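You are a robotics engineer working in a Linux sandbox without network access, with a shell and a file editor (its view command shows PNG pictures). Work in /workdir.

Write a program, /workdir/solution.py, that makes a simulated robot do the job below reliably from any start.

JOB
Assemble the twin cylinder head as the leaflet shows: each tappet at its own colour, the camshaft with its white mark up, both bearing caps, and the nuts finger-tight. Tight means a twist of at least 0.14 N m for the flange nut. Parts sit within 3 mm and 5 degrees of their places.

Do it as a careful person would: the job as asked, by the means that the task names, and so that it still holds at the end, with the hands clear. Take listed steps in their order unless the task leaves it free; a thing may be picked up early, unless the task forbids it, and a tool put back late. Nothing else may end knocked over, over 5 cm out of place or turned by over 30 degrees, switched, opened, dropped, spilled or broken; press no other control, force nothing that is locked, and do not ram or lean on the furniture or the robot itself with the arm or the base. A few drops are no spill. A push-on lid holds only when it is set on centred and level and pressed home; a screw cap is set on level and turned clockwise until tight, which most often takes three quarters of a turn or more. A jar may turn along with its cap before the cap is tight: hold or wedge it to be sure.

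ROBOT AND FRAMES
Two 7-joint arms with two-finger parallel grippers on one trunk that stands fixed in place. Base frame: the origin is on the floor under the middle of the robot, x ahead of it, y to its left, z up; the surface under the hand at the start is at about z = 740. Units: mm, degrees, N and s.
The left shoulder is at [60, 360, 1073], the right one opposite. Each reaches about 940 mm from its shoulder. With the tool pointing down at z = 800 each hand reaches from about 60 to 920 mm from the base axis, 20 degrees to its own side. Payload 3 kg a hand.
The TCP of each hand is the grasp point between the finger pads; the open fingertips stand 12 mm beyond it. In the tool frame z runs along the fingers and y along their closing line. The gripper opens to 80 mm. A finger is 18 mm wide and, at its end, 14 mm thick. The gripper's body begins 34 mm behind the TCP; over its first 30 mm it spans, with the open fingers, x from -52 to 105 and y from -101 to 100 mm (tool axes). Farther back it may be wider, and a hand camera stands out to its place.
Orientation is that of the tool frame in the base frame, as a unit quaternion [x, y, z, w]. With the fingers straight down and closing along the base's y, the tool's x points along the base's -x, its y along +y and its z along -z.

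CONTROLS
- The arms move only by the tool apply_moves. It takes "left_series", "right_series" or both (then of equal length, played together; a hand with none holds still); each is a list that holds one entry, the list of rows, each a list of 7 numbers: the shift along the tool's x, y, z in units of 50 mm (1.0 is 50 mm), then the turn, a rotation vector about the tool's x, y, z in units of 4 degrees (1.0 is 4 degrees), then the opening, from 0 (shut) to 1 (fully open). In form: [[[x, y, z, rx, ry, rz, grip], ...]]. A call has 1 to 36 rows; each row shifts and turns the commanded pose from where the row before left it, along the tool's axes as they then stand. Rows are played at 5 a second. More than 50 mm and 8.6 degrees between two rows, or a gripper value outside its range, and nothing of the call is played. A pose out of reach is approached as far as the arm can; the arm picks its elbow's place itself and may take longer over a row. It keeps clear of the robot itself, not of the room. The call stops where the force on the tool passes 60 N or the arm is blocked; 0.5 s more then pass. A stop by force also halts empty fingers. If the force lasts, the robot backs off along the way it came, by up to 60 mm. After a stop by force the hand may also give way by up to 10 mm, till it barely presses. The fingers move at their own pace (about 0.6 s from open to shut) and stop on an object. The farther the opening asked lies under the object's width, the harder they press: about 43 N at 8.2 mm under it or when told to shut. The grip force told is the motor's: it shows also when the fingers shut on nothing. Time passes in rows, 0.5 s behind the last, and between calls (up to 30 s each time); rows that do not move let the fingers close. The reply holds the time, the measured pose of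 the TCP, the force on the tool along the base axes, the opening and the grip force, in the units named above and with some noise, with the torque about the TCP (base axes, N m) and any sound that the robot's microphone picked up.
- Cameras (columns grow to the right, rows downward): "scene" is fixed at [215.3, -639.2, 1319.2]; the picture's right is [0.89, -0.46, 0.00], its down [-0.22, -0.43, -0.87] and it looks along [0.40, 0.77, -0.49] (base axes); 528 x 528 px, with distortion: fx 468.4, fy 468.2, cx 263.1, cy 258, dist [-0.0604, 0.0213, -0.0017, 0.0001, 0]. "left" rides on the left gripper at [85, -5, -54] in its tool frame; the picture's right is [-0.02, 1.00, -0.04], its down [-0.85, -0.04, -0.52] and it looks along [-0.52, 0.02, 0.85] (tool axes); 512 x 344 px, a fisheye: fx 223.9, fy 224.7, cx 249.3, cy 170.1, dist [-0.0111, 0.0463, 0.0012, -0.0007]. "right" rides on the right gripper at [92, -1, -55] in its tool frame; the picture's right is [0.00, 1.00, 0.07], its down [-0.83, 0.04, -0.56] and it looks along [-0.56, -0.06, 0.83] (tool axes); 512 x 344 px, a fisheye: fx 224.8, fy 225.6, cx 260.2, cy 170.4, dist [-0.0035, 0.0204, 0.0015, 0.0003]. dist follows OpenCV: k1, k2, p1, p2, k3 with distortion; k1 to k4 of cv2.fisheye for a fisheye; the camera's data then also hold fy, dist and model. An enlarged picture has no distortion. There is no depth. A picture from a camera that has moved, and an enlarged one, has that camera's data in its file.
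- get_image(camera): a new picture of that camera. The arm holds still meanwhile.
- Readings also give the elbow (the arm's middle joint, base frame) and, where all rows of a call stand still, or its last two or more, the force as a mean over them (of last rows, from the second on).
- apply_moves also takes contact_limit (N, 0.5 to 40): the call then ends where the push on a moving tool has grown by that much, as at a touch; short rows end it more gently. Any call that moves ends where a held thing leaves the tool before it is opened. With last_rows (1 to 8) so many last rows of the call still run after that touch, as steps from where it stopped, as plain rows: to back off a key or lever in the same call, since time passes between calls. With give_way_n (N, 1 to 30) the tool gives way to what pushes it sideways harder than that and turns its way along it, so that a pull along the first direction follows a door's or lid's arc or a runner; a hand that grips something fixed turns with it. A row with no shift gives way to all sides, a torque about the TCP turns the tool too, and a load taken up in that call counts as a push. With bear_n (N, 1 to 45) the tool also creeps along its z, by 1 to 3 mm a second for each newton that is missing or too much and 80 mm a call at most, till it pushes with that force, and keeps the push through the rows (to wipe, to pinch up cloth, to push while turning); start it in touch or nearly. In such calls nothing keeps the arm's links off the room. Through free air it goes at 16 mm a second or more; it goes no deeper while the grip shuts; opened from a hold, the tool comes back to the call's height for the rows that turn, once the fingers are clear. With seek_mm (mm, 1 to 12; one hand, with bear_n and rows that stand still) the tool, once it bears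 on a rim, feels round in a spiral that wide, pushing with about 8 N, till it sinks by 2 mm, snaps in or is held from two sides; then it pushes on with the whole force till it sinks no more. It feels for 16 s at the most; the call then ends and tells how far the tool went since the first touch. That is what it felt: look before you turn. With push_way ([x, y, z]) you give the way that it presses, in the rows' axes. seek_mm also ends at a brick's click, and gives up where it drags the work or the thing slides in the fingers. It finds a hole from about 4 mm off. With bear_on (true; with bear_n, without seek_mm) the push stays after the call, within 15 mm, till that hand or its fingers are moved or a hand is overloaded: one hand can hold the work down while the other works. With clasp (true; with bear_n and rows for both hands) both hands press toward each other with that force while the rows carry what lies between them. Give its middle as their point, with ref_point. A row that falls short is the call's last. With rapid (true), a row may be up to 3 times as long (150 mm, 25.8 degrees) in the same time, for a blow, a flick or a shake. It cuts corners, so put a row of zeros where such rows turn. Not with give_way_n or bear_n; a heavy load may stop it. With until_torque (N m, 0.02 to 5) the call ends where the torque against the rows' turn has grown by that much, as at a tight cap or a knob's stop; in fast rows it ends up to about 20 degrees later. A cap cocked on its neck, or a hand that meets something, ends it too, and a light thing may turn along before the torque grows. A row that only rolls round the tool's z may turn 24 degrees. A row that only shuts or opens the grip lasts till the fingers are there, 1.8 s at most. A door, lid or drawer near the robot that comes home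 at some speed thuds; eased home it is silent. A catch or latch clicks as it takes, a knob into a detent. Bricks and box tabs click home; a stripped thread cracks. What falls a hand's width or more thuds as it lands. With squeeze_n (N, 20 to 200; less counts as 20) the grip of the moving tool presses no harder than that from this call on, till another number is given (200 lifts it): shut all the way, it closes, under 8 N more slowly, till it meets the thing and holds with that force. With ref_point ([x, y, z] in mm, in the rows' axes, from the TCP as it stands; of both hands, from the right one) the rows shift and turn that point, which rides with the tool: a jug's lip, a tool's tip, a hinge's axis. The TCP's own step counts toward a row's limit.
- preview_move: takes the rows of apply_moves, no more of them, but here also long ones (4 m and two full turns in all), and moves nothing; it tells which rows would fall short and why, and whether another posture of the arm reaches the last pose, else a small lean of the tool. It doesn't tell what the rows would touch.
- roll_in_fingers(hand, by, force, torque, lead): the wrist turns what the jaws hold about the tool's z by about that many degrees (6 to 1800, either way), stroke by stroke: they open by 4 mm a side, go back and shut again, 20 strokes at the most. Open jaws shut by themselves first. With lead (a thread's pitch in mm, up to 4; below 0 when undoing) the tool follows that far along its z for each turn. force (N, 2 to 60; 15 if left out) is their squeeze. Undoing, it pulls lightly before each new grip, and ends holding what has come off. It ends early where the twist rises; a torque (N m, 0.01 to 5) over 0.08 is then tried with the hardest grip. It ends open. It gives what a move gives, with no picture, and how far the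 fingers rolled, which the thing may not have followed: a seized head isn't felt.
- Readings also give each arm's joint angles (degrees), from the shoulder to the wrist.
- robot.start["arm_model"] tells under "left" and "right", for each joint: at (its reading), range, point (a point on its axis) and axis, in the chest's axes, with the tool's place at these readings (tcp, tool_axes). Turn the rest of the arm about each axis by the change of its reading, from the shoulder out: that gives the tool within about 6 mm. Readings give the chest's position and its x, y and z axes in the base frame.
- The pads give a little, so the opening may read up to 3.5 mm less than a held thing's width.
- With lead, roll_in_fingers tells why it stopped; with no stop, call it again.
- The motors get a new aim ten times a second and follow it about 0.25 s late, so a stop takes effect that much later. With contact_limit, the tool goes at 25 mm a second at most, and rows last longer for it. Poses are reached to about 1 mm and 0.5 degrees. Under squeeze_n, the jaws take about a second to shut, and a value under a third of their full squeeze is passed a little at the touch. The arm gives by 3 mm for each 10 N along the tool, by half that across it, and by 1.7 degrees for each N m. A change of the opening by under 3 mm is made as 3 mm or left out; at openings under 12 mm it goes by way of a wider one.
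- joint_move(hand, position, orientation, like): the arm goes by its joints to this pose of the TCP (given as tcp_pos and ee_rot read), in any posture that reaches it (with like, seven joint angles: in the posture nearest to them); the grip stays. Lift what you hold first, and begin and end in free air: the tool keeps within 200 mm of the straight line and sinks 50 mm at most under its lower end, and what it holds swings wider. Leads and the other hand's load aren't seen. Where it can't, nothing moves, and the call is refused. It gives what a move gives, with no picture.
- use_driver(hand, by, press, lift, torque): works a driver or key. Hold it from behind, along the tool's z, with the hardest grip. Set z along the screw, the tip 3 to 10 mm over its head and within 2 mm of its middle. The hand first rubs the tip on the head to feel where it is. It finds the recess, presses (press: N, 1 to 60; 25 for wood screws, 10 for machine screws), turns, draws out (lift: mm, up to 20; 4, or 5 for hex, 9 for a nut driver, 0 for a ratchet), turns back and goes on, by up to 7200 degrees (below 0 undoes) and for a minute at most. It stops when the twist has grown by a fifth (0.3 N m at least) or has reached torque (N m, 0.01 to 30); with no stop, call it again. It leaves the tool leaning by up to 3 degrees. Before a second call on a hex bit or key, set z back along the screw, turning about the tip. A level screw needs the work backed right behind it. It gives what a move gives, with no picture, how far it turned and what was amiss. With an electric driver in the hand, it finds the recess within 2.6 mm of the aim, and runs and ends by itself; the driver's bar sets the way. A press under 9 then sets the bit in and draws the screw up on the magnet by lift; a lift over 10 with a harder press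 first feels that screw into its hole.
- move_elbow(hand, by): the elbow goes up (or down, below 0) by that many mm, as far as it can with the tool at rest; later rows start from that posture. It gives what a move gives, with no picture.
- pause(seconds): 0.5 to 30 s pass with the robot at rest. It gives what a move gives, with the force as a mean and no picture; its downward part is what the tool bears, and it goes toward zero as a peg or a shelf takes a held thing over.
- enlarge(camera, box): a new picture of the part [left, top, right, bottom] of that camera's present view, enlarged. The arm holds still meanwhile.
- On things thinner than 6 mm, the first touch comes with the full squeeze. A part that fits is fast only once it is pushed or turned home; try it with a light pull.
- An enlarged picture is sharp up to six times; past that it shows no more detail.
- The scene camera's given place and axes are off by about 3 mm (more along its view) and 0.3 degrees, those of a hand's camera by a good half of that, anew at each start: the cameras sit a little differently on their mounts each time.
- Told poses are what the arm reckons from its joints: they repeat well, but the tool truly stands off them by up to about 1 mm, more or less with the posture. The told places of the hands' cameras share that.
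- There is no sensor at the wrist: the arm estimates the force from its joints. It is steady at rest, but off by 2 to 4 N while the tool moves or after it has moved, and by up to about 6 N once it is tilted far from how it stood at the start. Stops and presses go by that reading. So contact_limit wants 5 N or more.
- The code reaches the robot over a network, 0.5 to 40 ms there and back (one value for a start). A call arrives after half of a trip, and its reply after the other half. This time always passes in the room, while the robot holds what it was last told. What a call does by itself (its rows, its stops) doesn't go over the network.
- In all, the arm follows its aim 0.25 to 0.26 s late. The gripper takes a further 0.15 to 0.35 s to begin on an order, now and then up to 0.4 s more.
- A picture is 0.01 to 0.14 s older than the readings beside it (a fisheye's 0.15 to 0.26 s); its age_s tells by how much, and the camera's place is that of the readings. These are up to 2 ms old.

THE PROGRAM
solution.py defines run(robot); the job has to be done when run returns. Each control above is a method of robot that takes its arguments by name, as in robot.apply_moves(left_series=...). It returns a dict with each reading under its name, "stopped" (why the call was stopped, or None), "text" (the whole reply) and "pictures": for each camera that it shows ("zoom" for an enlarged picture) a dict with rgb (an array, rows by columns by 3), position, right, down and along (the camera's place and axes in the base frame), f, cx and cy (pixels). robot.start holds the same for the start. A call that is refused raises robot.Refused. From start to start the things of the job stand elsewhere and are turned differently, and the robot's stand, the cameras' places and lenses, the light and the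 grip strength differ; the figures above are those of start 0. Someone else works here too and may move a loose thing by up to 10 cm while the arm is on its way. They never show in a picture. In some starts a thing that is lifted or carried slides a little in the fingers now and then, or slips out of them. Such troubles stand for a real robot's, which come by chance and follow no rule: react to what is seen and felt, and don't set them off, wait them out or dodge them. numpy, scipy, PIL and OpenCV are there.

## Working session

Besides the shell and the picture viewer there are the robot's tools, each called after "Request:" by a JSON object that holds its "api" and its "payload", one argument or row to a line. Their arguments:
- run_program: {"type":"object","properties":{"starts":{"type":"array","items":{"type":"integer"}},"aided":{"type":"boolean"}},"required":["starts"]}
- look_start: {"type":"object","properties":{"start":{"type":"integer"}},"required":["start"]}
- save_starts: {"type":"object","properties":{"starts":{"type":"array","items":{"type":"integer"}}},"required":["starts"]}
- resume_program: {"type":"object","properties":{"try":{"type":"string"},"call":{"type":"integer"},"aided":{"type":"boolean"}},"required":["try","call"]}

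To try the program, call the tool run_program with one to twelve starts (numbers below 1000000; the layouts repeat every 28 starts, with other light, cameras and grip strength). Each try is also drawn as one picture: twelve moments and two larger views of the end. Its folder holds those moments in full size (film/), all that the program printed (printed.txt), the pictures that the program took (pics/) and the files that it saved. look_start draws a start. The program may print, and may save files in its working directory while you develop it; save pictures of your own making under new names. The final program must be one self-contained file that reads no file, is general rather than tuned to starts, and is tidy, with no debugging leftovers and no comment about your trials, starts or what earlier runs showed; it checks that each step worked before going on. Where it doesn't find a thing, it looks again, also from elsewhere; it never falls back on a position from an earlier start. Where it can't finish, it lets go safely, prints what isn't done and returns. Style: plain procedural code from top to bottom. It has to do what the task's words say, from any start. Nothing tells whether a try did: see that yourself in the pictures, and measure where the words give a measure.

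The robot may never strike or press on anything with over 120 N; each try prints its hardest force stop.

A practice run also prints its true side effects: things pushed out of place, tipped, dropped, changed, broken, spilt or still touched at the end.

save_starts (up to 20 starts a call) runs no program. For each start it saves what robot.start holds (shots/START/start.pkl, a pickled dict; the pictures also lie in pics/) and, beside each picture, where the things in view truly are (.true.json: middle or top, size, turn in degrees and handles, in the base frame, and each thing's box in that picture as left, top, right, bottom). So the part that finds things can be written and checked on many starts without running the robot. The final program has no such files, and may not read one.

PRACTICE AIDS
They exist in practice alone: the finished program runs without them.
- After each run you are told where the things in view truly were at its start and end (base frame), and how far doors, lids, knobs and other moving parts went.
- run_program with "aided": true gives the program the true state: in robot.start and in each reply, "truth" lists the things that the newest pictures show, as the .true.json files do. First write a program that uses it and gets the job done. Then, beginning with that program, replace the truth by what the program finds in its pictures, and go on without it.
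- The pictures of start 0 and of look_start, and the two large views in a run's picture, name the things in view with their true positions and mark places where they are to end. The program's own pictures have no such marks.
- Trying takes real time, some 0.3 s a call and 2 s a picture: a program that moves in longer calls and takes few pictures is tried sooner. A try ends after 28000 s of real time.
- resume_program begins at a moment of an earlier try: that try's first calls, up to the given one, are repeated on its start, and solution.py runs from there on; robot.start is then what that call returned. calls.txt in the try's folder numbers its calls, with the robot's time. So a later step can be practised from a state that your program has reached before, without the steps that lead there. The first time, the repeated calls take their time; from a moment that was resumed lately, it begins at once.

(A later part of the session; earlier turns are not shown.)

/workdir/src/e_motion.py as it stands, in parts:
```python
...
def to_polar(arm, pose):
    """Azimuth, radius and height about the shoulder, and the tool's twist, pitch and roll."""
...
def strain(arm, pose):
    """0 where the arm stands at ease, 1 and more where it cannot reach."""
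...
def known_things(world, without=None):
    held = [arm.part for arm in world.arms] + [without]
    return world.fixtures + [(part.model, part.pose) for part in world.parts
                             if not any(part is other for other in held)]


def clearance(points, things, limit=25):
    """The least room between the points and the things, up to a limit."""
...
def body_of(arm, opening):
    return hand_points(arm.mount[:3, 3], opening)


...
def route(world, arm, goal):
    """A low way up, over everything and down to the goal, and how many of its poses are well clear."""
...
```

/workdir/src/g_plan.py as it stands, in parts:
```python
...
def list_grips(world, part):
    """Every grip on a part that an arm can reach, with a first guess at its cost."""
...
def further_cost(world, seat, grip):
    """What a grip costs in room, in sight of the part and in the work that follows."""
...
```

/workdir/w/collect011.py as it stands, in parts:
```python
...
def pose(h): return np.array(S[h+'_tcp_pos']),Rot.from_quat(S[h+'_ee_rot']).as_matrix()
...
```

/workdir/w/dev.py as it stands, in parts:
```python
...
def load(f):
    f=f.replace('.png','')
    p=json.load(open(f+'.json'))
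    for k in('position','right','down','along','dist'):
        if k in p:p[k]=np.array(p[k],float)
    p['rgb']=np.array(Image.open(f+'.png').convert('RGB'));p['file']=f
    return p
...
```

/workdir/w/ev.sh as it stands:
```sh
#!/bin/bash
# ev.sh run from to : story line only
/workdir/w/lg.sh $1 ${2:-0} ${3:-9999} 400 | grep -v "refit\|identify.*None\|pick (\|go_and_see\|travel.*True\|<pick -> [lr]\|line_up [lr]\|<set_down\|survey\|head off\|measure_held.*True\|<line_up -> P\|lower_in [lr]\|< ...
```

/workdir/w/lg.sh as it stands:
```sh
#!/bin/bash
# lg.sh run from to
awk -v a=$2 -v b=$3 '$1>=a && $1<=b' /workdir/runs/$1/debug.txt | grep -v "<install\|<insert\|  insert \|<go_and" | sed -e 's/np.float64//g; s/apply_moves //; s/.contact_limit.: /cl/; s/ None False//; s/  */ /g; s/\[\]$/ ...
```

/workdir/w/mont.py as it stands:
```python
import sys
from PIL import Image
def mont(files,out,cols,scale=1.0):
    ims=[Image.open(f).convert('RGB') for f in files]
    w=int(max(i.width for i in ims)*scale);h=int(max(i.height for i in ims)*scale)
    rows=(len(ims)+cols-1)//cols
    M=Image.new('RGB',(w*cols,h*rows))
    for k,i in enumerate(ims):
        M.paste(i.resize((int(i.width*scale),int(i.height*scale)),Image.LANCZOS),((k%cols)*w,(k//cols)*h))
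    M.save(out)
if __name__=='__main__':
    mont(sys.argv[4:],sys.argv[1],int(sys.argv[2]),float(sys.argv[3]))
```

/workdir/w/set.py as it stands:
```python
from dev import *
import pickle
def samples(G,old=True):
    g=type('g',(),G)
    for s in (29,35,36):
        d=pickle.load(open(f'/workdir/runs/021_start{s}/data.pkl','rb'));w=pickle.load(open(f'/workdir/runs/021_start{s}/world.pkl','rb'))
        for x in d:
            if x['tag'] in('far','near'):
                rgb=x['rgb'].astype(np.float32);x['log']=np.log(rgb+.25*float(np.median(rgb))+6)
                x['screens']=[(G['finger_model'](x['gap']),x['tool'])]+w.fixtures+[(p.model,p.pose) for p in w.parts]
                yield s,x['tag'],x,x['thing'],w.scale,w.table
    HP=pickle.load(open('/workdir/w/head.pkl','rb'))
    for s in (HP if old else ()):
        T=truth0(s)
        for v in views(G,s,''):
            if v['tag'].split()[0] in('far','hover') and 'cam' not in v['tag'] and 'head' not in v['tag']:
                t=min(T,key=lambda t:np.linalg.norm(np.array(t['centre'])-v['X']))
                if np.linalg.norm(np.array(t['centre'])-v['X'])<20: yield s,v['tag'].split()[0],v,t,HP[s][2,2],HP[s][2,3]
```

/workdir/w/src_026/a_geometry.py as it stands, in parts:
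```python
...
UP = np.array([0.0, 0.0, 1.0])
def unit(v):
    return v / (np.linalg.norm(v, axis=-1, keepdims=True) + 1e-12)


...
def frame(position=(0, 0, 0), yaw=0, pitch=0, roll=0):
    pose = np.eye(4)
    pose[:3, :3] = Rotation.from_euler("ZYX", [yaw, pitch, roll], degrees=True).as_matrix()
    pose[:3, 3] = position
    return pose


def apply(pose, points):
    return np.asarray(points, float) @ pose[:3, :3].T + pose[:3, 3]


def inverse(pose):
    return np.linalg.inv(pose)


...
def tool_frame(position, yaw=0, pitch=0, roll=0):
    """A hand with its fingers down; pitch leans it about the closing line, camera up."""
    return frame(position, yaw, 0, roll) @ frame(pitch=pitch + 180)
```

Request:
{"api": "run_program", "payload": {
  "starts": [96,97,112,113,114,115,116,117],
  "aided": true
}}

```text
start 96: the program ran to its end; ended at 230 s after 126 calls; force stops 0; side effects: none; picture: runs/028_start96/film.png
truly, at the start (base frame, mm): red tappet middle [474.0, 358.0, 759.0], turned 154.0 degrees; yellow tappet middle [400.0, 287.0, 759.0], turned 122.0 degrees; green tappet middle [443.0, 271.0, 759.0], turned -99.0 degrees; blue tappet middle [614.0, 357.0, 759.0], turned 177.0 degrees; camshaft middle [440.0, 58.0, 779.0], turned -90.0 degrees; bearing cap middle [693.0, -176.0, 755.0], turned -121.0 degrees; bearing cap middle [696.0, -244.0, 755.0], turned 70.0 degrees; flange nut middle [422.0, -154.0, 753.0], turned -61.0 degrees; flange nut middle [499.0, -136.0, 753.0], turned 98.0 degrees; flange nut middle [588.0, -245.0, 753.0], turned -53.0 degrees; flange nut middle [460.0, -213.0, 753.0], turned -67.0 degrees; leaflet middle [928.0, 51.0, 885.0], turned -88.0 degrees
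truly, at the end (base frame, mm): red tappet middle [624.0, 102.0, 847.0], turned -98.0 degrees; yellow tappet middle [400.0, 287.0, 759.0], turned 122.0 degrees; green tappet middle [443.0, 271.0, 759.0], turned -99.0 degrees; blue tappet middle [614.0, 357.0, 759.0], turned 177.0 degrees; camshaft middle [440.0, 58.0, 779.0], turned -90.0 degrees; bearing cap middle [693.0, -176.0, 755.0], turned -121.0 degrees; bearing cap middle [696.0, -244.0, 755.0], turned 70.0 degrees; flange nut middle [422.0, -154.0, 753.0], turned -61.0 degrees; flange nut middle [499.0, -136.0, 753.0], turned 98.0 degrees; flange nut middle [588.0, -245.0, 753.0], turned -53.0 degrees; flange nut middle [460.0, -213.0, 753.0], turned -67.0 degrees
Stopped: a tappet does not go into its place
Not fitted: red tappet, yellow tappet, green tappet, blue tappet, camshaft, cap, cap, nut, nut, nut, nut
TRUE tap4 380.7/130 cam1 198.2/0 cap2 239.7/0 nut4 249.6/0
real 288 cpu 79 travel@92 pick@92 travel@94 pick@94 travel@96 pick@96 travel@98 pick@98 travel@100 pick@100 travel@102 pick@102 travel@104 pick@104 travel@106 pick@106 travel@108 pick@108 travel@110 pick@110 travel@112 pick@112 travel@114 pick@114 travel@116 pick@116 travel@118 pick@118 travel@120 pick@120 travel@122 pick@122

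start 97: the program ran to its end; ended at 1090 s after 606 calls; force stops 0; side effects: none; picture: runs/028_start97/film.png
truly, at the start (base frame, mm): red tappet middle [667.0, 327.0, 759.0], turned -40.0 degrees; yellow tappet middle [573.0, 332.0, 759.0], turned -65.0 degrees; green tappet middle [540.0, 519.0, 759.0], turned -96.0 degrees; blue tappet middle [484.0, 287.0, 759.0], turned 35.0 degrees; camshaft middle [514.0, 92.0, 778.0], turned -89.0 degrees; bearing cap middle [877.0, -140.0, 755.0], turned 91.0 degrees; bearing cap middle [767.0, -288.0, 755.0], turned 178.0 degrees; flange nut middle [473.0, -80.0, 754.0], turned 179.0 degrees; flange nut middle [461.0, -117.0, 754.0], turned -114.0 degrees; flange nut middle [593.0, -116.0, 754.0], turned 10.0 degrees; flange nut middle [633.0, -364.0, 754.0], turned -118.0 degrees
truly, at the end (base frame, mm): red tappet middle [693.0, 136.0, 832.0], turned 167.0 degrees; yellow tappet middle [693.0, 99.0, 832.0], turned -65.0 degrees; green tappet middle [694.0, 62.0, 832.0], turned -90.0 degrees; blue tappet middle [694.0, 25.0, 832.0], turned 34.0 degrees; camshaft middle [693.0, 94.0, 857.0], turned -89.0 degrees; bearing cap middle [692.0, 169.0, 865.0], turned 91.0 degrees; bearing cap middle [695.0, -7.0, 865.0], turned -90.0 degrees; flange nut middle [667.0, 169.0, 888.0], turned -179.0 degrees; flange nut middle [719.0, 169.0, 888.0], turned -119.0 degrees; flange nut middle [669.0, -7.0, 888.0], turned 31.0 degrees; flange nut middle [721.0, -7.0, 888.0], turned -119.0 degrees
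The cylinder head is assembled.
TRUE tap4 0.8/0 cam1 0.7/0 cap2 1.1/0 nut4 7.4/0
real 992 cpu 185 sits_well@225 sits_well@250 sits_well@276 sits_well@299 line_up@310 travel@353 line_up@353 line_up@553 travel@555

start 112: the program ran to its end; ended at 641 s after 333 calls; force stops 0; side effects: none; picture: runs/028_start112/film.png
truly, at the start (base frame, mm): red tappet middle [542.0, 429.0, 754.0], turned 46.0 degrees; yellow tappet middle [489.0, 508.0, 754.0], turned -53.0 degrees; green tappet middle [624.0, 403.0, 754.0], turned 122.0 degrees; blue tappet middle [566.0, 330.0, 754.0], turned -146.0 degrees; camshaft middle [493.0, 134.0, 775.0], turned -95.0 degrees; bearing cap middle [655.0, -123.0, 750.0], turned -148.0 degrees; bearing cap middle [662.0, -261.0, 750.0], turned 98.0 degrees; flange nut middle [445.0, -126.0, 748.0], turned -157.0 degrees; flange nut middle [449.0, -187.0, 748.0], turned 12.0 degrees; flange nut middle [512.0, -41.0, 748.0], turned 15.0 degrees; flange nut middle [547.0, -198.0, 748.0], turned 101.0 degrees
truly, at the end (base frame, mm): red tappet middle [676.0, 166.0, 835.0], turned -48.0 degrees; yellow tappet middle [673.0, 125.0, 835.0], turned -7.0 degrees; green tappet middle [672.0, 83.0, 848.0], turned -132.0 degrees; blue tappet middle [566.0, 330.0, 754.0], turned -146.0 degrees; camshaft middle [493.0, 134.0, 775.0], turned -95.0 degrees; bearing cap middle [655.0, -123.0, 750.0], turned -148.0 degrees; bearing cap middle [662.0, -261.0, 750.0], turned 98.0 degrees; flange nut middle [445.0, -126.0, 748.0], turned -157.0 degrees; flange nut middle [449.0, -187.0, 748.0], turned 12.0 degrees; flange nut middle [512.0, -41.0, 748.0], turned 15.0 degrees; flange nut middle [547.0, -198.0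, 748.0], turned 101.0 degrees
Stopped: a tappet is nowhere to be seen
Not fitted: green tappet, blue tappet, camshaft, cap, cap, nut, nut, nut, nut
TRUE tap4 316.0/122 cam1 200.9/0 cap2 293.7/0 nut4 303.9/0
real 687 cpu 179 travel@84 line_up@84 pick@141 pick@167 pick@192

start 113: the program ran to its end; ended at 874 s after 508 calls; force stops 0; side effects: none; picture: runs/028_start113/film.png
truly, at the start (base frame, mm): red tappet middle [436.0, 366.0, 745.0], turned 84.0 degrees; yellow tappet middle [673.0, 397.0, 745.0], turned -89.0 degrees; green tappet middle [400.0, 323.0, 745.0], turned -118.0 degrees; blue tappet middle [545.0, 350.0, 745.0], turned 39.0 degrees; camshaft middle [512.0, 112.0, 765.0], turned -79.0 degrees; bearing cap middle [792.0, -85.0, 741.0], turned 174.0 degrees; bearing cap middle [783.0, -209.0, 741.0], turned 175.0 degrees; flange nut middle [612.0, -113.0, 739.0], turned 25.0 degrees; flange nut middle [640.0, -161.0, 739.0], turned -3.0 degrees; flange nut middle [625.0, -81.0, 739.0], turned 162.0 degrees; flange nut middle [687.0, -242.0, 739.0], turned -168.0 degrees
truly, at the end (base frame, mm): red tappet middle [680.0, 191.0, 823.0], turned 4.0 degrees; yellow tappet middle [687.0, 152.0, 823.0], turned -46.0 degrees; green tappet middle [695.0, 113.0, 823.0], turned 143.0 degrees; blue tappet middle [703.0, 74.0, 823.0], turned -104.0 degrees; camshaft middle [689.0, 146.0, 850.0], turned -79.0 degrees; bearing cap middle [674.0, 226.0, 859.0], turned -79.0 degrees; bearing cap middle [835.0, 238.0, 742.0], turned 31.0 degrees; flange nut middle [612.0, -113.0, 739.0], turned 25.0 degrees; flange nut middle [640.0, -161.0, 739.0], turned -3.0 degrees; flange nut middle [625.0, -81.0, 739.0],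 turned 162.0 degrees; flange nut middle [687.0, -242.0, 739.0], turned -168.0 degrees
Stopped: a cap does not go into its place
Not fitted: cap, nut, nut, nut, nut
TRUE tap4 3.1/0 cam1 2.0/1 cap2 199.8/90 nut4 310.2/0
real 882 cpu 221 travel@84 line_up@84 line_up@358 travel@360 pick@398 pick@405 pick@412 pick@419 pick@426 pick@433 pick@440 pick@447 pick@454 pick@461 pick@468 pick@475 pick@482 pick@489 pick@496 pick@503

start 114: the program ran to its end; ended at 716 s after 428 calls; force stops 0; side effects: none; picture: runs/028_start114/film.png
truly, at the start (base frame, mm): red tappet middle [608.0, 292.0, 751.0], turned 65.0 degrees; yellow tappet middle [556.0, 342.0, 751.0], turned -142.0 degrees; green tappet middle [447.0, 369.0, 751.0], turned -105.0 degrees; blue tappet middle [532.0, 195.0, 751.0], turned 31.0 degrees; camshaft middle [407.0, 31.0, 758.0], turned 92.0 degrees; bearing cap middle [625.0, -283.0, 747.0], turned -50.0 degrees; bearing cap middle [559.0, -389.0, 747.0], turned -94.0 degrees; flange nut middle [378.0, -185.0, 746.0], turned 95.0 degrees; flange nut middle [392.0, -376.0, 746.0], turned -54.0 degrees; flange nut middle [601.0, -225.0, 746.0], turned -11.0 degrees; flange nut middle [369.0, -248.0, 746.0], turned 164.0 degrees
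truly, at the end (base frame, mm): red tappet middle [618.0, 19.0, 825.0], turned -33.0 degrees; yellow tappet middle [614.0, -19.0, 825.0], turned -98.0 degrees; green tappet middle [610.0, -57.0, 825.0], turned -156.0 degrees; blue tappet middle [605.0, -94.0, 825.0], turned -21.0 degrees; camshaft middle [613.0, -25.0, 851.0], turned -96.0 degrees; bearing cap middle [602.0, -127.0, 860.0], turned -96.0 degrees; bearing cap middle [622.0, 52.0, 860.0], turned -96.0 degrees; flange nut middle [648.0, 49.0, 881.0], turned 98.0 degrees; flange nut middle [576.0, -124.0, 881.0], turned -51.0 degrees; flange nut middle [628.0, -130.0, 881.0], turned -7.0 degrees; flange nut middle [595.0, 55.0, 881.0], turned 159.0 degrees
The cylinder head is assembled.
TRUE tap4 2.0/0 cam1 0.8/0 cap2 1.5/0 nut4 5.9/0
real 710 cpu 121 travel@87 line_up@87 line_up@100 line_up@133

start 115: the program ran to its end; ended at 737 s after 437 calls; force stops 0; side effects: none; picture: runs/028_start115/film.png
truly, at the start (base frame, mm): red tappet middle [533.0, 418.0, 759.0], turned 35.0 degrees; yellow tappet middle [618.0, 475.0, 759.0], turned 137.0 degrees; green tappet middle [633.0, 417.0, 759.0], turned 78.0 degrees; blue tappet middle [593.0, 548.0, 759.0], turned 109.0 degrees; camshaft middle [550.0, 167.0, 777.0], turned -89.0 degrees; bearing cap middle [697.0, -41.0, 755.0], turned -74.0 degrees; bearing cap middle [571.0, -39.0, 755.0], turned -158.0 degrees; flange nut middle [705.0, -123.0, 753.0], turned -14.0 degrees; flange nut middle [622.0, -178.0, 753.0], turned 26.0 degrees; flange nut middle [619.0, -48.0, 753.0], turned 49.0 degrees; flange nut middle [745.0, -159.0, 753.0], turned 112.0 degrees
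truly, at the end (base frame, mm): red tappet middle [730.0, 211.0, 831.0], turned -54.0 degrees; yellow tappet middle [730.0, 174.0, 831.0], turned 137.0 degrees; green tappet middle [730.0, 137.0, 831.0], turned 76.0 degrees; blue tappet middle [731.0, 100.0, 831.0], turned 81.0 degrees; camshaft middle [730.0, 169.0, 856.0], turned -89.0 degrees; bearing cap middle [731.0, 68.0, 865.0], turned 90.0 degrees; bearing cap middle [729.0, 243.0, 865.0], turned -89.0 degrees; flange nut middle [757.0, 67.0, 886.0], turned -60.0 degrees; flange nut middle [703.0, 243.0, 886.0], turned 31.0 degrees; flange nut middle [755.0, 244.0, 886.0], turned 46.0 degrees; flange nut middle [705.0, 67.0, 886.0], turned 121.0 degrees
The cylinder head is assembled.
TRUE tap4 1.5/0 cam1 1.7/0 cap2 2.3/0 nut4 7.4/0
real 754 cpu 148 look_again@99 pick@99 look_again@316 pick@316

start 116: the program ran to its end; ended at 653 s after 364 calls; force stops 0; side effects: ch cap0 was dropped, not set down; picture: runs/028_start116/film.png
truly, at the start (base frame, mm): red tappet middle [446.0, 315.0, 748.0], turned -48.0 degrees; yellow tappet middle [399.0, 47.0, 748.0], turned 115.0 degrees; green tappet middle [511.0, 170.0, 748.0], turned -72.0 degrees; blue tappet middle [440.0, 173.0, 748.0], turned 15.0 degrees; camshaft middle [338.0, -19.0, 769.0], turned -95.0 degrees; bearing cap middle [648.0, -156.0, 744.0], turned -168.0 degrees; bearing cap middle [578.0, -307.0, 744.0], turned 167.0 degrees; flange nut middle [413.0, -253.0, 742.0], turned 57.0 degrees; flange nut middle [430.0, -299.0, 742.0], turned 140.0 degrees; flange nut middle [331.0, -304.0, 742.0], turned 34.0 degrees; flange nut middle [482.0, -327.0, 742.0], turned 178.0 degrees; leaflet middle [808.0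, -228.0, 869.0], turned -102.0 degrees
truly, at the end (base frame, mm): 
Stopped: a cap does not go into its place
Not fitted: cap, nut, nut, nut, nut
real 746 cpu 192 line_up@174 travel@301 pick@301 travel@303 pick@303 travel@305 pick@305 travel@310 pick@311 travel@313 pick@313 travel@318 pick@319 travel@321 pick@321 travel@323 pick@323 travel@325 pick@325 travel@330 pick@331 travel@333 pick@333 travel@335 pick@335 travel@340 pick@341 pick@348 pick@355 pick@362

start 117: the program ran to its end; ended at 534 s after 331 calls; force stops 0; side effects: none; picture: runs/028_start117/film.png
truly, at the start (base frame, mm): red tappet middle [500.0, 197.0, 745.0], turned -166.0 degrees; yellow tappet middle [624.0, 120.0, 745.0], turned -79.0 degrees; green tappet middle [571.0, 198.0, 745.0], turned 159.0 degrees; blue tappet middle [380.0, 214.0, 745.0], turned 101.0 degrees; camshaft middle [399.0, -58.0, 767.0], turned -97.0 degrees; bearing cap middle [574.0, -330.0, 741.0], turned 150.0 degrees; bearing cap middle [495.0, -452.0, 741.0], turned -35.0 degrees; flange nut middle [433.0, -194.0, 739.0], turned 155.0 degrees; flange nut middle [308.0, -325.0, 739.0], turned 114.0 degrees; flange nut middle [330.0, -246.0, 739.0], turned -23.0 degrees; flange nut middle [379.0, -264.0, 739.0], turned 177.0 degrees
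truly, at the end (base frame, mm): red tappet middle [583.0, -32.0, 828.0], turned -85.0 degrees; yellow tappet middle [578.0, -74.0, 828.0], turned -116.0 degrees; green tappet middle [573.0, -116.0, 828.0], turned 152.0 degrees; blue tappet middle [568.0, -158.0, 828.0], turned -177.0 degrees; camshaft middle [578.0, -80.0, 857.0], turned -97.0 degrees; bearing cap middle [588.0, 5.0, 867.0], turned 83.0 degrees; bearing cap middle [563.0, -195.0, 867.0], turned -97.0 degrees; flange nut middle [618.0, 2.0, 892.0], turned 158.0 degrees; flange nut middle [534.0, -191.0, 892.0], turned 113.0 degrees; flange nut middle [593.0, -198.0, 892.0], turned -22.0 degrees; flange nut middle [559.0, 9.0, 892.0], turned 173.0 degrees
The cylinder head is assembled.
TRUE tap4 1.3/0 cam1 2.0/1 cap2 2.1/0 nut4 9.5/0
real 565 cpu 85
```

```bash
cd /workdir && w/ev.sh 028_start96 86 97 190; echo; w/ev.sh 028_start112 136 143 170; echo; w/lg.sh 028_start113 355 362 190;  w/lg.sh 028_start113 389 406 170; echo; w/ev.sh 028_start116 296 312 190; w/lg.sh 028_start116 341 349 170
```

```text
 90 141 <search_head -> None [5.1s]
 91 141 plan left P([635 100 858] y41 t139.0) w33 c74 [2.1s]
 92 151 ! short left [ -3 -18 39] 6 [23.0, 70.1, 6.6, 22.9, 1.7, 122.1, 71] 
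 92 151 travel left P([657 75 908] y41 t139.0) -> False 
 92 151 <pick -> None [2.2s]
 93 151 plan left P([635 100 858] y41 t139.0) w33 c76 [2.2s]
 94 154 ! short left [ -4 -15 38] 6 [22.8, 70.5, 6.7, 22.6, 1.9, 122.5, 72] 
 94 154 travel left P([657 75 908] y41 t139.0) -> False 
 94 154 <pick -> None [2.2s]
 95 154 plan left P([635 100 858] y41 t139.0) w33 c79 [2.1s]
 96 157 ! short left [ -4 -13 36] 5 [22.5, 71.1, 6.8, 21.8, 2.2, 123.2, 72] 
 96 157 travel left P([657 75 908] y41 t139.0) -> False 
 96 157 <pick -> None [2.1s]
 97 157 plan left P([635 100 858] y41 t139.0) w33 c82 [2.0s]

 141 227 <search_head -> None [5.2s]
 141 227 forget {tappet P([672 83 848] y175 t121.2) False None} doubtful=True -> None 
 141 227 plan None [1.8s]
 141 227 <pick -> None [1.8s]

 355 661 preview: right hand would fall short: row 9, 10, 11, 12, 13, 14, 15, 16, 17, 18 (row 9: joint 1 at its end (1 is at the shoulder); short by 13.0 mm and 3.0 degrees; another posture 
 356 661 refit cap 0.55 (([-0.03,-0.04,-1.28]),([-0.32,0.24,0.01]))
 356 661 measure_held right -> True 
 357 661 preview: right hand would fall short: row 9, 10, 11, 12, 13, 14, 15, 16, 17, 18 (row 9: joint 1 at its end (1 is at the shoulder); short by 13.0 mm and 3.0 degrees; another posture 
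 358 661 refit cap 0.55 (([-0.01,-0.04,-1.29]),([-0.3,0.19,-0.05]))
 358 661 measure_held right -> True 
 358 661 <line_up -> None [1.4s]
 358 661 set_down right seat
 360 667 * {} [653.6, -134.2, 810.5] F [2.0, -0.8, -1.3] gap 0.0 ['stopped in row 14 (right hand): the held thing left the tool; the commanded pose is now the measured one']
 360 667 travel right P([ 550. -170. 790.7] y60.0 t154.5) -> False 
 360 667 forget {cap P([791.6 -85.2 741.9] y177.3 t1.3) False None} -> None 
 360 667 <set_down -> None 
 360 667 survey 
 360 667 go_and_see [ 791.57 -85.18 1155.72] [791.57 -85.18 735.72]
 361 667 preview: right hand would fall short: row 16, 17, 18, 19, 20 (row 16: joint 1, 7 at its end (1 is at the shoulder); short by 4.0 mm and 2.0 degrees; another posture of the arm reach
 362 667 preview: right hand would fall short: row 15, 16, 17, 18, 19, 20, 21, 22 (row 15: joint 1, 7 at its end (1 is at the shoulder); short by 3.0 mm and 2.0 degrees; another posture of t
 389 720 sits_well left {cap P([673.7 226.1 868.8] y100.4 t0.3) False None} seat
 390 720 refit cap 0.66 (([-0.01,0.13,-2.52]),([-0.11,0.11,-0.07]))
 390 720 seat_error left {cap P([673.7 226.1 868.8] y100.4 t0.3) False None} seat -> (-0.52,0.15) 
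 390 720 <sits_well -> True 
 390 720 install seat[709. 40.8 860.8]
 390 720 pick ({cap P([834.8 238.8 745.2] y32.8 t90.1) False None}) seat
 391 720 plan_grip ({cap P([834.8 238.8 745.2] y32.8 t90.1) False None}) seat -> left P([831.5 238. 752.8] y-167.2 t156.0) w80.0 c39.6 
 393 730 travel left P([831.4 238.2 812.8] y-167.2 t156.0) -> True 
 394 730 identify [834.78 238.79 735.16] 10 -> (cap,P([836.5 239.4 744. ] y33.1 t90.0)) 
 394 730 refit cap 0.58 (([-0.21,0.01,-0.51]),([-0.03,-0.19,0.11]))
 394 730 look_again left {cap P([834.8 238.8 745.2] y32.8 t90.1) False None} -> True 
 395 730 plan_grip ({cap P([836.3 239.4 743.5] y33.2 t90.1) False None}) seat -> left P([831.8 238.5 753.9] y-166.8 t156.0) w80.0 c45.0 
 396 732 travel left P([831.6 239.4 813.9] y-166.8 t156.0) -> True 
 397 734 * {cl9} [835.4, 235.8, 795.5] F [-1.3, 2.2, -3.2] gap 80.0 ['hardest press of base, trunk or arm so far: 48 N', 'stops so far: 1', 'stopped in row 8 (left hand):
 398 736 <pick -> None [2.1s]
 398 736 pick ({cap P([836.3 239.4 743.5] y33.2 t90.1) False None}) seat
 399 736 plan_grip ({cap P([836.3 239.4 743.5] y33.2 t90.1) False None}) seat -> left P([831.8 238.5 753.9] y-166.8 t156.0) w80.0 c48.0 
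 400 738 travel left P([831.6 239.4 813.9] y-166.8 t156.0) -> True 
 401 738 identify [836.33 239.39 733.16] 10 -> (cap,P([836. 239.2 742.7] y33.1 t90.3)) 
 401 738 refit cap 0.58 (([-0.12,0.04,-0.28]),([0.1,-0.13,-0.]))
 401 738 look_again left {cap P([836.3 239.4 743.5] y33.2 t90.1) False None} -> True 
 402 738 plan_grip ({cap P([835.9 239.3 742.4] y33.1 t90.4) False None}) seat -> left P([831.4 238.3 752.9] y-166.9 t156.0) w80.0 c48.2 
 403 740 travel left P([831.3 238.5 812.9] y-166.9 t156.0) -> True 
 404 742 * {cl9} [835.8, 235.0, 794.7] F [-1.4, 2.1, -1.5] gap 80.0 ['hardest press of base, trunk or arm so far: 48 N', 'stops so far: 2', 'stopped in row 8 (left hand):
 405 744 <pick -> None [1.7s]
 405 744 pick ({cap P([835.9 239.3 742.4] y33.1 t90.4) False None}) seat
 406 744 plan_grip ({cap P([835.9 239.3 742.4] y33.1 t90.4) False None}) seat -> left P([831.4 238.3 752.9] y-166.9 t156.0) w80.0 c51.2 

 297 490 id 30 -> (cap,P([ 699 -168 745] y-2 t179.8)) [2.2s]
 299 501 plan left P([ 695 -166 756] y157 t146.0) w80 c67 [4.5s]
 301 512 ! short left [ 2 -1 8] 0 [33.1, 59.7, 7.5, 72.8, -46.0, 18.9, -127] ['hardest press of base, trunk or arm so far: 32 N']
 301 512 travel left P([ 695 -166 816] y157 t146.0) -> False 
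 301 512 <pick -> None [4.6s]
 302 512 plan left P([ 695 -166 756] y157 t146.0) w80 c67 [3.1s]
 303 516 * {} [696.2, -169.6, 825] F [0.9, -1.7, -1] gap 80 ['hardest press of base, trunk or arm so far: 53 N', 'stops so far: 1', 'row 4 (left hand): the arm was blocked (forearm on someth
 303 516 travel left P([ 695 -166 816] y157 t146.0) -> False 
 303 516 <pick -> None [3.1s]
 304 516 plan left P([ 695 -166 756] y157 t146.0) w80 c70 [3.6s]
 305 521 * {} [696.8, -167.0, 823] F [1.7, -2.9, -2] gap 80 ['hardest press of base, trunk or arm so far: 53 N', 'stops so far: 2', 'row 4 (left hand): the arm was blocked (forearm on someth
 305 521 travel left P([ 695 -166 816] y157 t146.0) -> False 
 305 521 <pick -> None [3.6s]
 306 521 plan left P([ 695 -166 756] y157 t146.0) w80 c73 [4.1s]
 308 526 id 10 -> (cap,P([ 699 -169 744] y-2 t179.8)) 
 309 526 plan left P([ 695 -167 755] y157 t146.0) w80 c73 [4.0s]
 310 532 ! short left [ 3 -0 9 ] 1 [33.1, 60.1, 7.4, 72.3, -46.3, 18.8, -126] ['hardest press of base, trunk or arm so far: 59 N', 'stops so far: 2']
 310 532 travel left P([ 694 -167 815] y157 t146.0) -> False 
 311 533 * {} [698.8, -169.2, 825] F [1.4, -1.8, -2] gap 80 ['hardest press of base, trunk or arm so far: 64 N', 'stops so far: 3', 'row 1 (left hand): the arm was blocked (forearm on someth
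 311 533 <pick -> None [9.0s]
 312 533 plan left P([ 695 -167 755] y157 t146.0) w80 c76 [3.9s]
 341 604 <pick -> None [9.2s]
 341 604 pick ({cap P([ 699.7 -169.3 744.3] y-2.5 t179.7) False None}) seat
 342 604 plan_grip ({cap P([ 699.7 -169.3 744.3] y-2.5 t179.7) False None}) seat -> left P([ 695. -167.4 755.9] y157.5 t146.0) w80.0 c103.5 [3.8s]
 343 608 travel left P([ 695. -167.7 815.9] y157.5 t146.0) -> True 
 344 608 identify [ 699.7 -169.32 734.98] 10 -> (cap,P([ 699.6 -169.3 744.3] y177.4 t179.8)) 
 344 608 refit cap 0.79 (([0.01,0.01,0.06]),([0.09,0.03,-0.01]))
 344 608 look_again left {cap P([ 699.7 -169.3 744.3] y-2.5 t179.7) False None} -> True 
 345 608 plan_grip ({cap P([ 699.6 -169.3 744.4] y177.4 t179.7) False None}) seat -> left P([ 694.9 -167.4 755.9] y157.4 t146.0) w80.0 c103.5 [3.8s]
 346 615 travel left P([ 694.8 -167.6 815.9] y157.4 t146.0) -> True 
 347 616 * {cl9} [697.2, -171.2, 823.9] F [0.9, -4.0, -1.3] gap 80.0 ['hardest press of base, trunk or arm so far: 64 N', 'stops so far: 12', 'stopped in row 3 (left hand
 348 617 <pick -> None [8.5s]
 348 617 pick ({cap P([ 699.6 -169.3 744.4] y177.4 t179.7) False None}) seat
 349 617 plan_grip ({cap P([ 699.6 -169.3 744.4] y177.4 t179.7) False None}) seat -> left P([ 694.9 -167.4 755.9] y157.4 t146.0) w80.0 c106.5 [3.7s]
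```

```bash
cd /workdir && w/ev.sh 028_start97 205 355 170 | grep -v "id [0-9]" | head -50
```

```text
 207 355 shut 17.6
 219 372 err cap -> (7.40,1.53) 
 219 372 press_home right {cap P([692 169 872] y90 t1.5) False None}
 220 374 shut 0.0
 221 375 * {cl8} [692.8, 169.2, 925] F [1.4, 0.3, -1] gap 0 
 222 380 * {cl15} [692.9, 169.2, 891] F [0.3, 1.3, -0] gap 0 ["row 22 (right hand): touch; the commanded pose now lies on the row's line, as far along as the tool got"]
 224 384 <press_home -> None 
 225 384 err cap -> (10.13,0.67) 
 225 384 <sits_well -> False 
 228 393 plan left P([692 169 884] y0 t179.9) w28 c3 
 231 400 plan left P([692 168 884] y0 t179.9) w28 c2 
 234 408 shut 18.0
 244 418 err cap -> (10.39,1.26) 
 244 418 press_home left {cap P([692 168 875] y90 t1.2) False None}
 245 420 shut 0.0
 246 421 * {cl8} [692.5, 168.6, 924] F [-1.9, 0.2, -0] gap 0 
 247 426 * {cl15} [693.6, 167.9, 890] F [-1.4, -0.8, 1] gap 0 ["row 21 (left hand): touch; the commanded pose now lies on the row's line, as far along as the tool got"]
 249 430 <press_home -> None 
 250 430 err cap -> (11.33,0.95) 
 250 430 <sits_well -> False 
 251 430 plan left P([692 168 886 ] y0 t179.3) w28 c2 
 254 432 plan left P([693 168 884] y0 t179.9) w28 c3 
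 257 440 shut 18.0
 270 453 err cap -> (10.98,1.21) 
 270 453 press_home left {cap P([692 168 876] y90 t1.1) False None}
 271 455 shut 0.0
 272 456 * {cl8} [691.8, 168.2, 922] F [-1.3, -0.3, 0] gap 0 
 273 461 * {cl15} [692.2, 168.1, 889] F [0.4, -0.1, 0] gap 0 ["row 21 (left hand): touch; the commanded pose now lies on the row's line, as far along as the tool got"]
 275 464 <press_home -> None 
 276 464 err cap -> (10.85,1.71) 
 276 464 <sits_well -> False 
 277 464 plan left P([692 168 885] y0 t179.4) w28 c2 
 280 466 plan left P([692 168 885] y0 t179.9) w28 c2 
 283 474 shut 17.8
 293 485 err cap -> (10.33,0.84) 
 293 485 press_home left {cap P([692 168 875] y90 t0.8) False None}
 294 487 shut 0.0
 295 488 * {cl8} [692.7, 168.6, 923] F [-1.5, -0.4, -0] gap 0 
 296 492 * {cl15} [692.9, 168.4, 889] F [-0.6, 0.6, 0] gap 0 ["row 21 (left hand): touch; the commanded pose now lies on the row's line, as far along as the tool got"]
 298 496 <press_home -> None 
 299 496 err cap -> (8.78,0.51) 
 299 496 <sits_well -> False 
 300 496 plan left P([693 168 885 ] y0 t168.0) w28 c4 
 303 498 plan left P([692 174 886] y-89 t142.0) w80 c57 [1.7s]
 306 507 plan left P([692 173 887 ] y-90 t142.0) w80 c56 [1.6s]
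 309 516 shut 69.5
 310 516 <line_up -> None 
 310 516 set_down left seat
 314 529 * {cl8} [519.4, -199.4, 769] F [0.7, -0.6, 1] gap 68 
 316 533 * {cl8} [499.9, -199.7, 768] F [0.2, 0.3, -0] gap 77 
```

```bash
cd /workdir && grep -h "hardest press" runs/028_start113/debug.txt | head -1 | cut -c100-420; grep -h "blocked" runs/028_start116/debug.txt | head -1 | cut -c150-420; grep -l "hardest press" runs/*/debug.txt; cat > w/t31.py <<'E'
from t27 import *
S=pickle.load(open('shots/0/start.pkl','rb'));A=S['arm_model']['left']
print(np.array(A['point']),np.array(A['axis']),A['tcp'],A['range'])
def fk(q):
    T=np.eye(4);out=[]
    for p,a,at,x in zip(A['point'],A['axis'],A['at'],q):
        out.append((apply(T,p)+(0,0,1073),T[:3,:3]@a));R=np.eye(4);R[:3,:3]=Rotation.from_rotvec(np.array(a)*(x-at),degrees=True).as_matrix();T=T@frame(p)@R@frame(-np.array(p))
    return out,apply(T,A['tcp'])+(0,0,1073)
w=pickle.load(open('runs/028_start116/world.pkl','rb'));J,t=fk([33.1,59.7,7.5,72.8,-46.0,18.9,-127]);print(t)
for p,a in J[3:]: print(p,a,apply(inverse(w.fixtures[1][1]),p),clearance(p[None],w.fixtures[1:2],500))
def wrist(arm,pose):
    W=pose[:3,3]-207*pose[:3,2];o=unit((W-arm.shoulder)*(1,1,0));return W-88*unit(o-pose[:3,2]*(o@pose[:3,2]))
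for run,P in(('116',tool_frame((696,-169,825),157.5,34)),('113',tool_frame((831.6,238.5,796),-166.8,24))):
    w=pickle.load(open(f'runs/028_start{run}/world.pkl','rb'));W=wrist(w.arms[0],P);L=w.fixtures[1]
    print(W,apply(inverse(L[1]),W),clearance(W[None],[L],500),clearance(apply(P,body_of(w.arms[0],80)),[L],100),apply(inverse(L[1]),P[:3,3]),L[0]['corners'].max(0))
E
python3 w/t31.py; rm -f w/m.png; python3 w/mont.py w/m.png 2 0.9 $(ls runs/028_start116/film/* | sed -n '10p;11p') $(ls runs/028_start113/film/* | sed -n '11p') $(ls runs/028_start96/film/* | sed -n '10p')
```

```text
80.0 ['hardest press of base, trunk or arm so far: 48 N', 'stops so far: 1', 'stopped in row 8 (left hand): the arm was blocked (forearm on something outside); the commanded pose is now the measured one']
so far: 1', 'stopped in row 4 (left hand): the arm was blocked (forearm on something outside); the commanded pose is now the measured one']
runs/028_start113/debug.txt
runs/028_start116/debug.txt
[[ 60.  360.    0. ]
 [ 60.  360.    0. ]
 [ 29.6 364.1 314.5]
 [109.6 345.6 322.5]
 [469.3 263.6 187.6]
 [469.3 263.6 187.6]
 [555.1 244.3  80.5]] [[ 0.   0.  -1. ]
 [ 0.1  1.   0. ]
 [ 0.1 -0.  -1. ]
 [ 0.2  1.   0. ]
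 [-0.8  0.2  0.5]
 [ 0.2  1.  -0. ]
 [ 0.   0.   1. ]] [555.0, 244.3, -19.5] [[-164.0, 164.0], [-99.0, 99.0], [-164.0, 164.0], [6.0, 174.0], [-164.0, 164.0], [-33.0, 179.0], [-209.0, 119.0]]
[ 697.8 -168.7  825.5]
[ 317.3  179.5 1161.9] [ 0.6  0.8 -0.1] [-296.  -466.1  425.8] 500
[575.5 -42.4 965.9] [-0.5  0.5  0.7] [-133.4 -167.2  229.5] 257.4883117396605
[575.5 -42.4 965.9] [0.8 0.3 0.5] [-133.4 -167.2  229.5] 257.4883117396605
[ 645.4 -147.   907.9] [-0.5  0.2  0.8] [-45.8 -77.  171.3] 150.2278299186601
[540.9 -66.5 951.6] [-102.7 -196.   215.1] 275.13314831981927 38.67297797123169 [-35.  -22.9  88.4] [217.3 202.1 273.2]
[670.7 241.4 953.1] [ -85.6 -193.4  217.1] 273.7674539282861 23.76462557755132 [-62.9 -34.1  59.9] [224.7 208.9 282.4]
```

View /workdir/w/m.png

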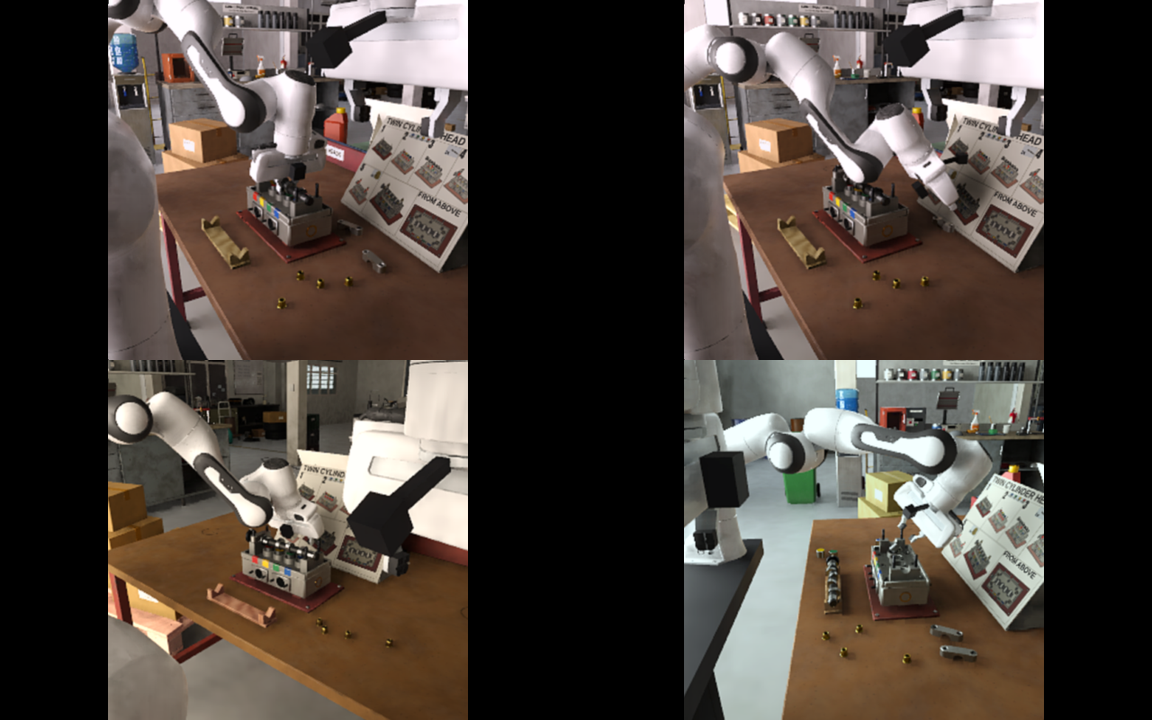

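```bash
cd /workdir && cat > w/t31.py <<'E'
from t27 import *
S=pickle.load(open('shots/0/start.pkl','rb'));print(np.array(S['arm_model']['right']['axis'][5]))
def wrist(arm,pose):
    W=pose[:3,3]-207*pose[:3,2];f=unit((W-arm.shoulder)*(1,1,0))-.9*UP;a=unit(np.cross(f,pose[:3,2]))
    return W+88*np.cross(a,pose[:3,2])-np.outer((0,40,80),a)
for run,P in(('116',tool_frame((696,-169,825),157.5,34)),('113',tool_frame((831.6,238.5,796),-166.8,24))):
    w=pickle.load(open(f'runs/028_start{run}/world.pkl','rb'));W=wrist(w.arms[0],P)
    print(W,clearance(W,known_things(w),200))
w=pickle.load(open(f'runs/028_start96/world.pkl','rb'));w.failures=[];a=w.arms[0]
p=[p for p in w.parts if p.pose[2,3]>830][0];seat=w.seats[0]
G_=sorted(((g.cost+further_cost(w,seat,g),i,g) for i,g in enumerate(list_grips(w,p))))
for c,_,g in G_[:6]: print(c,g.arm.hand,to_polar(g.arm,g.tool),strain(g.arm,g.tool))
g=G_[0][2];way,_=route(w,a,g.tool);print(np.round([strain(a,q) for q in way],2).tolist(),[int(q[2,3]) for q in way])
E
python3 w/t31.py; rm -f w/m.png; python3 w/mont.py w/m.png 3 0.8 $(ls runs/028_start117/film/* | sed -n '8p;10p') $(ls runs/028_start97/o0*.jpg | awk -F/o0 '$2+0>=198 && $2+0<=230' | sed -n '1,4p;7,9p')
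```

```text
[-0.2  1.  -0. ]
[[573.  -43.9 965.7]
 [539.5 -57.2 948.3]
 [506.  -70.5 930.9]] 55.57949631563751
[[678.1 263.  958.5]
 [661.  228.5 947.6]
 [644.  194.  936.7]] 51.68527943897624
76.92710932330587 left [-24.2 630.7 858.6  65.3  24.   34.3] 0.8830795387501348
85.28713512928513 left [ -24.2  630.7  858.6 -114.7  -24.   -34.3] 0.8830795387501348
inf left [ -24.5  626.   854.2 -114.4   -0.   -34.3] 0.3910080221525201
inf left [ -24.5  626.   854.2 -114.4   -0.   -34.3] 0.3910080221525201
inf left [ -24.6  627.6  856.6 -114.3   -0.   -34.3] 0.4121567405861257
inf right [  38.9  732.3  854.2 -177.9   -0.   -34.3] 0.3949529727675296
[0.0, 0.0, 0.0, 0.0, 0.0, 0.0, 0.0, 0.0, 0.0, 0.0, 0.0, 0.0, 0.0, 0.0, 0.0, 0.0, 0.0, 0.0, 0.22, 0.47, 0.67, 0.81, 0.87, 0.91, 0.93, 0.91, 0.89, 0.88] [1122, 1122, 1122, 1116, 1106, 1095, 1082, 1067, 1052, 1036, 1020, 1004, 987, 971, 956, 948, 948, 948, 948, 948, 948, 946, 937, 930, 928, 910, 876, 858]
```

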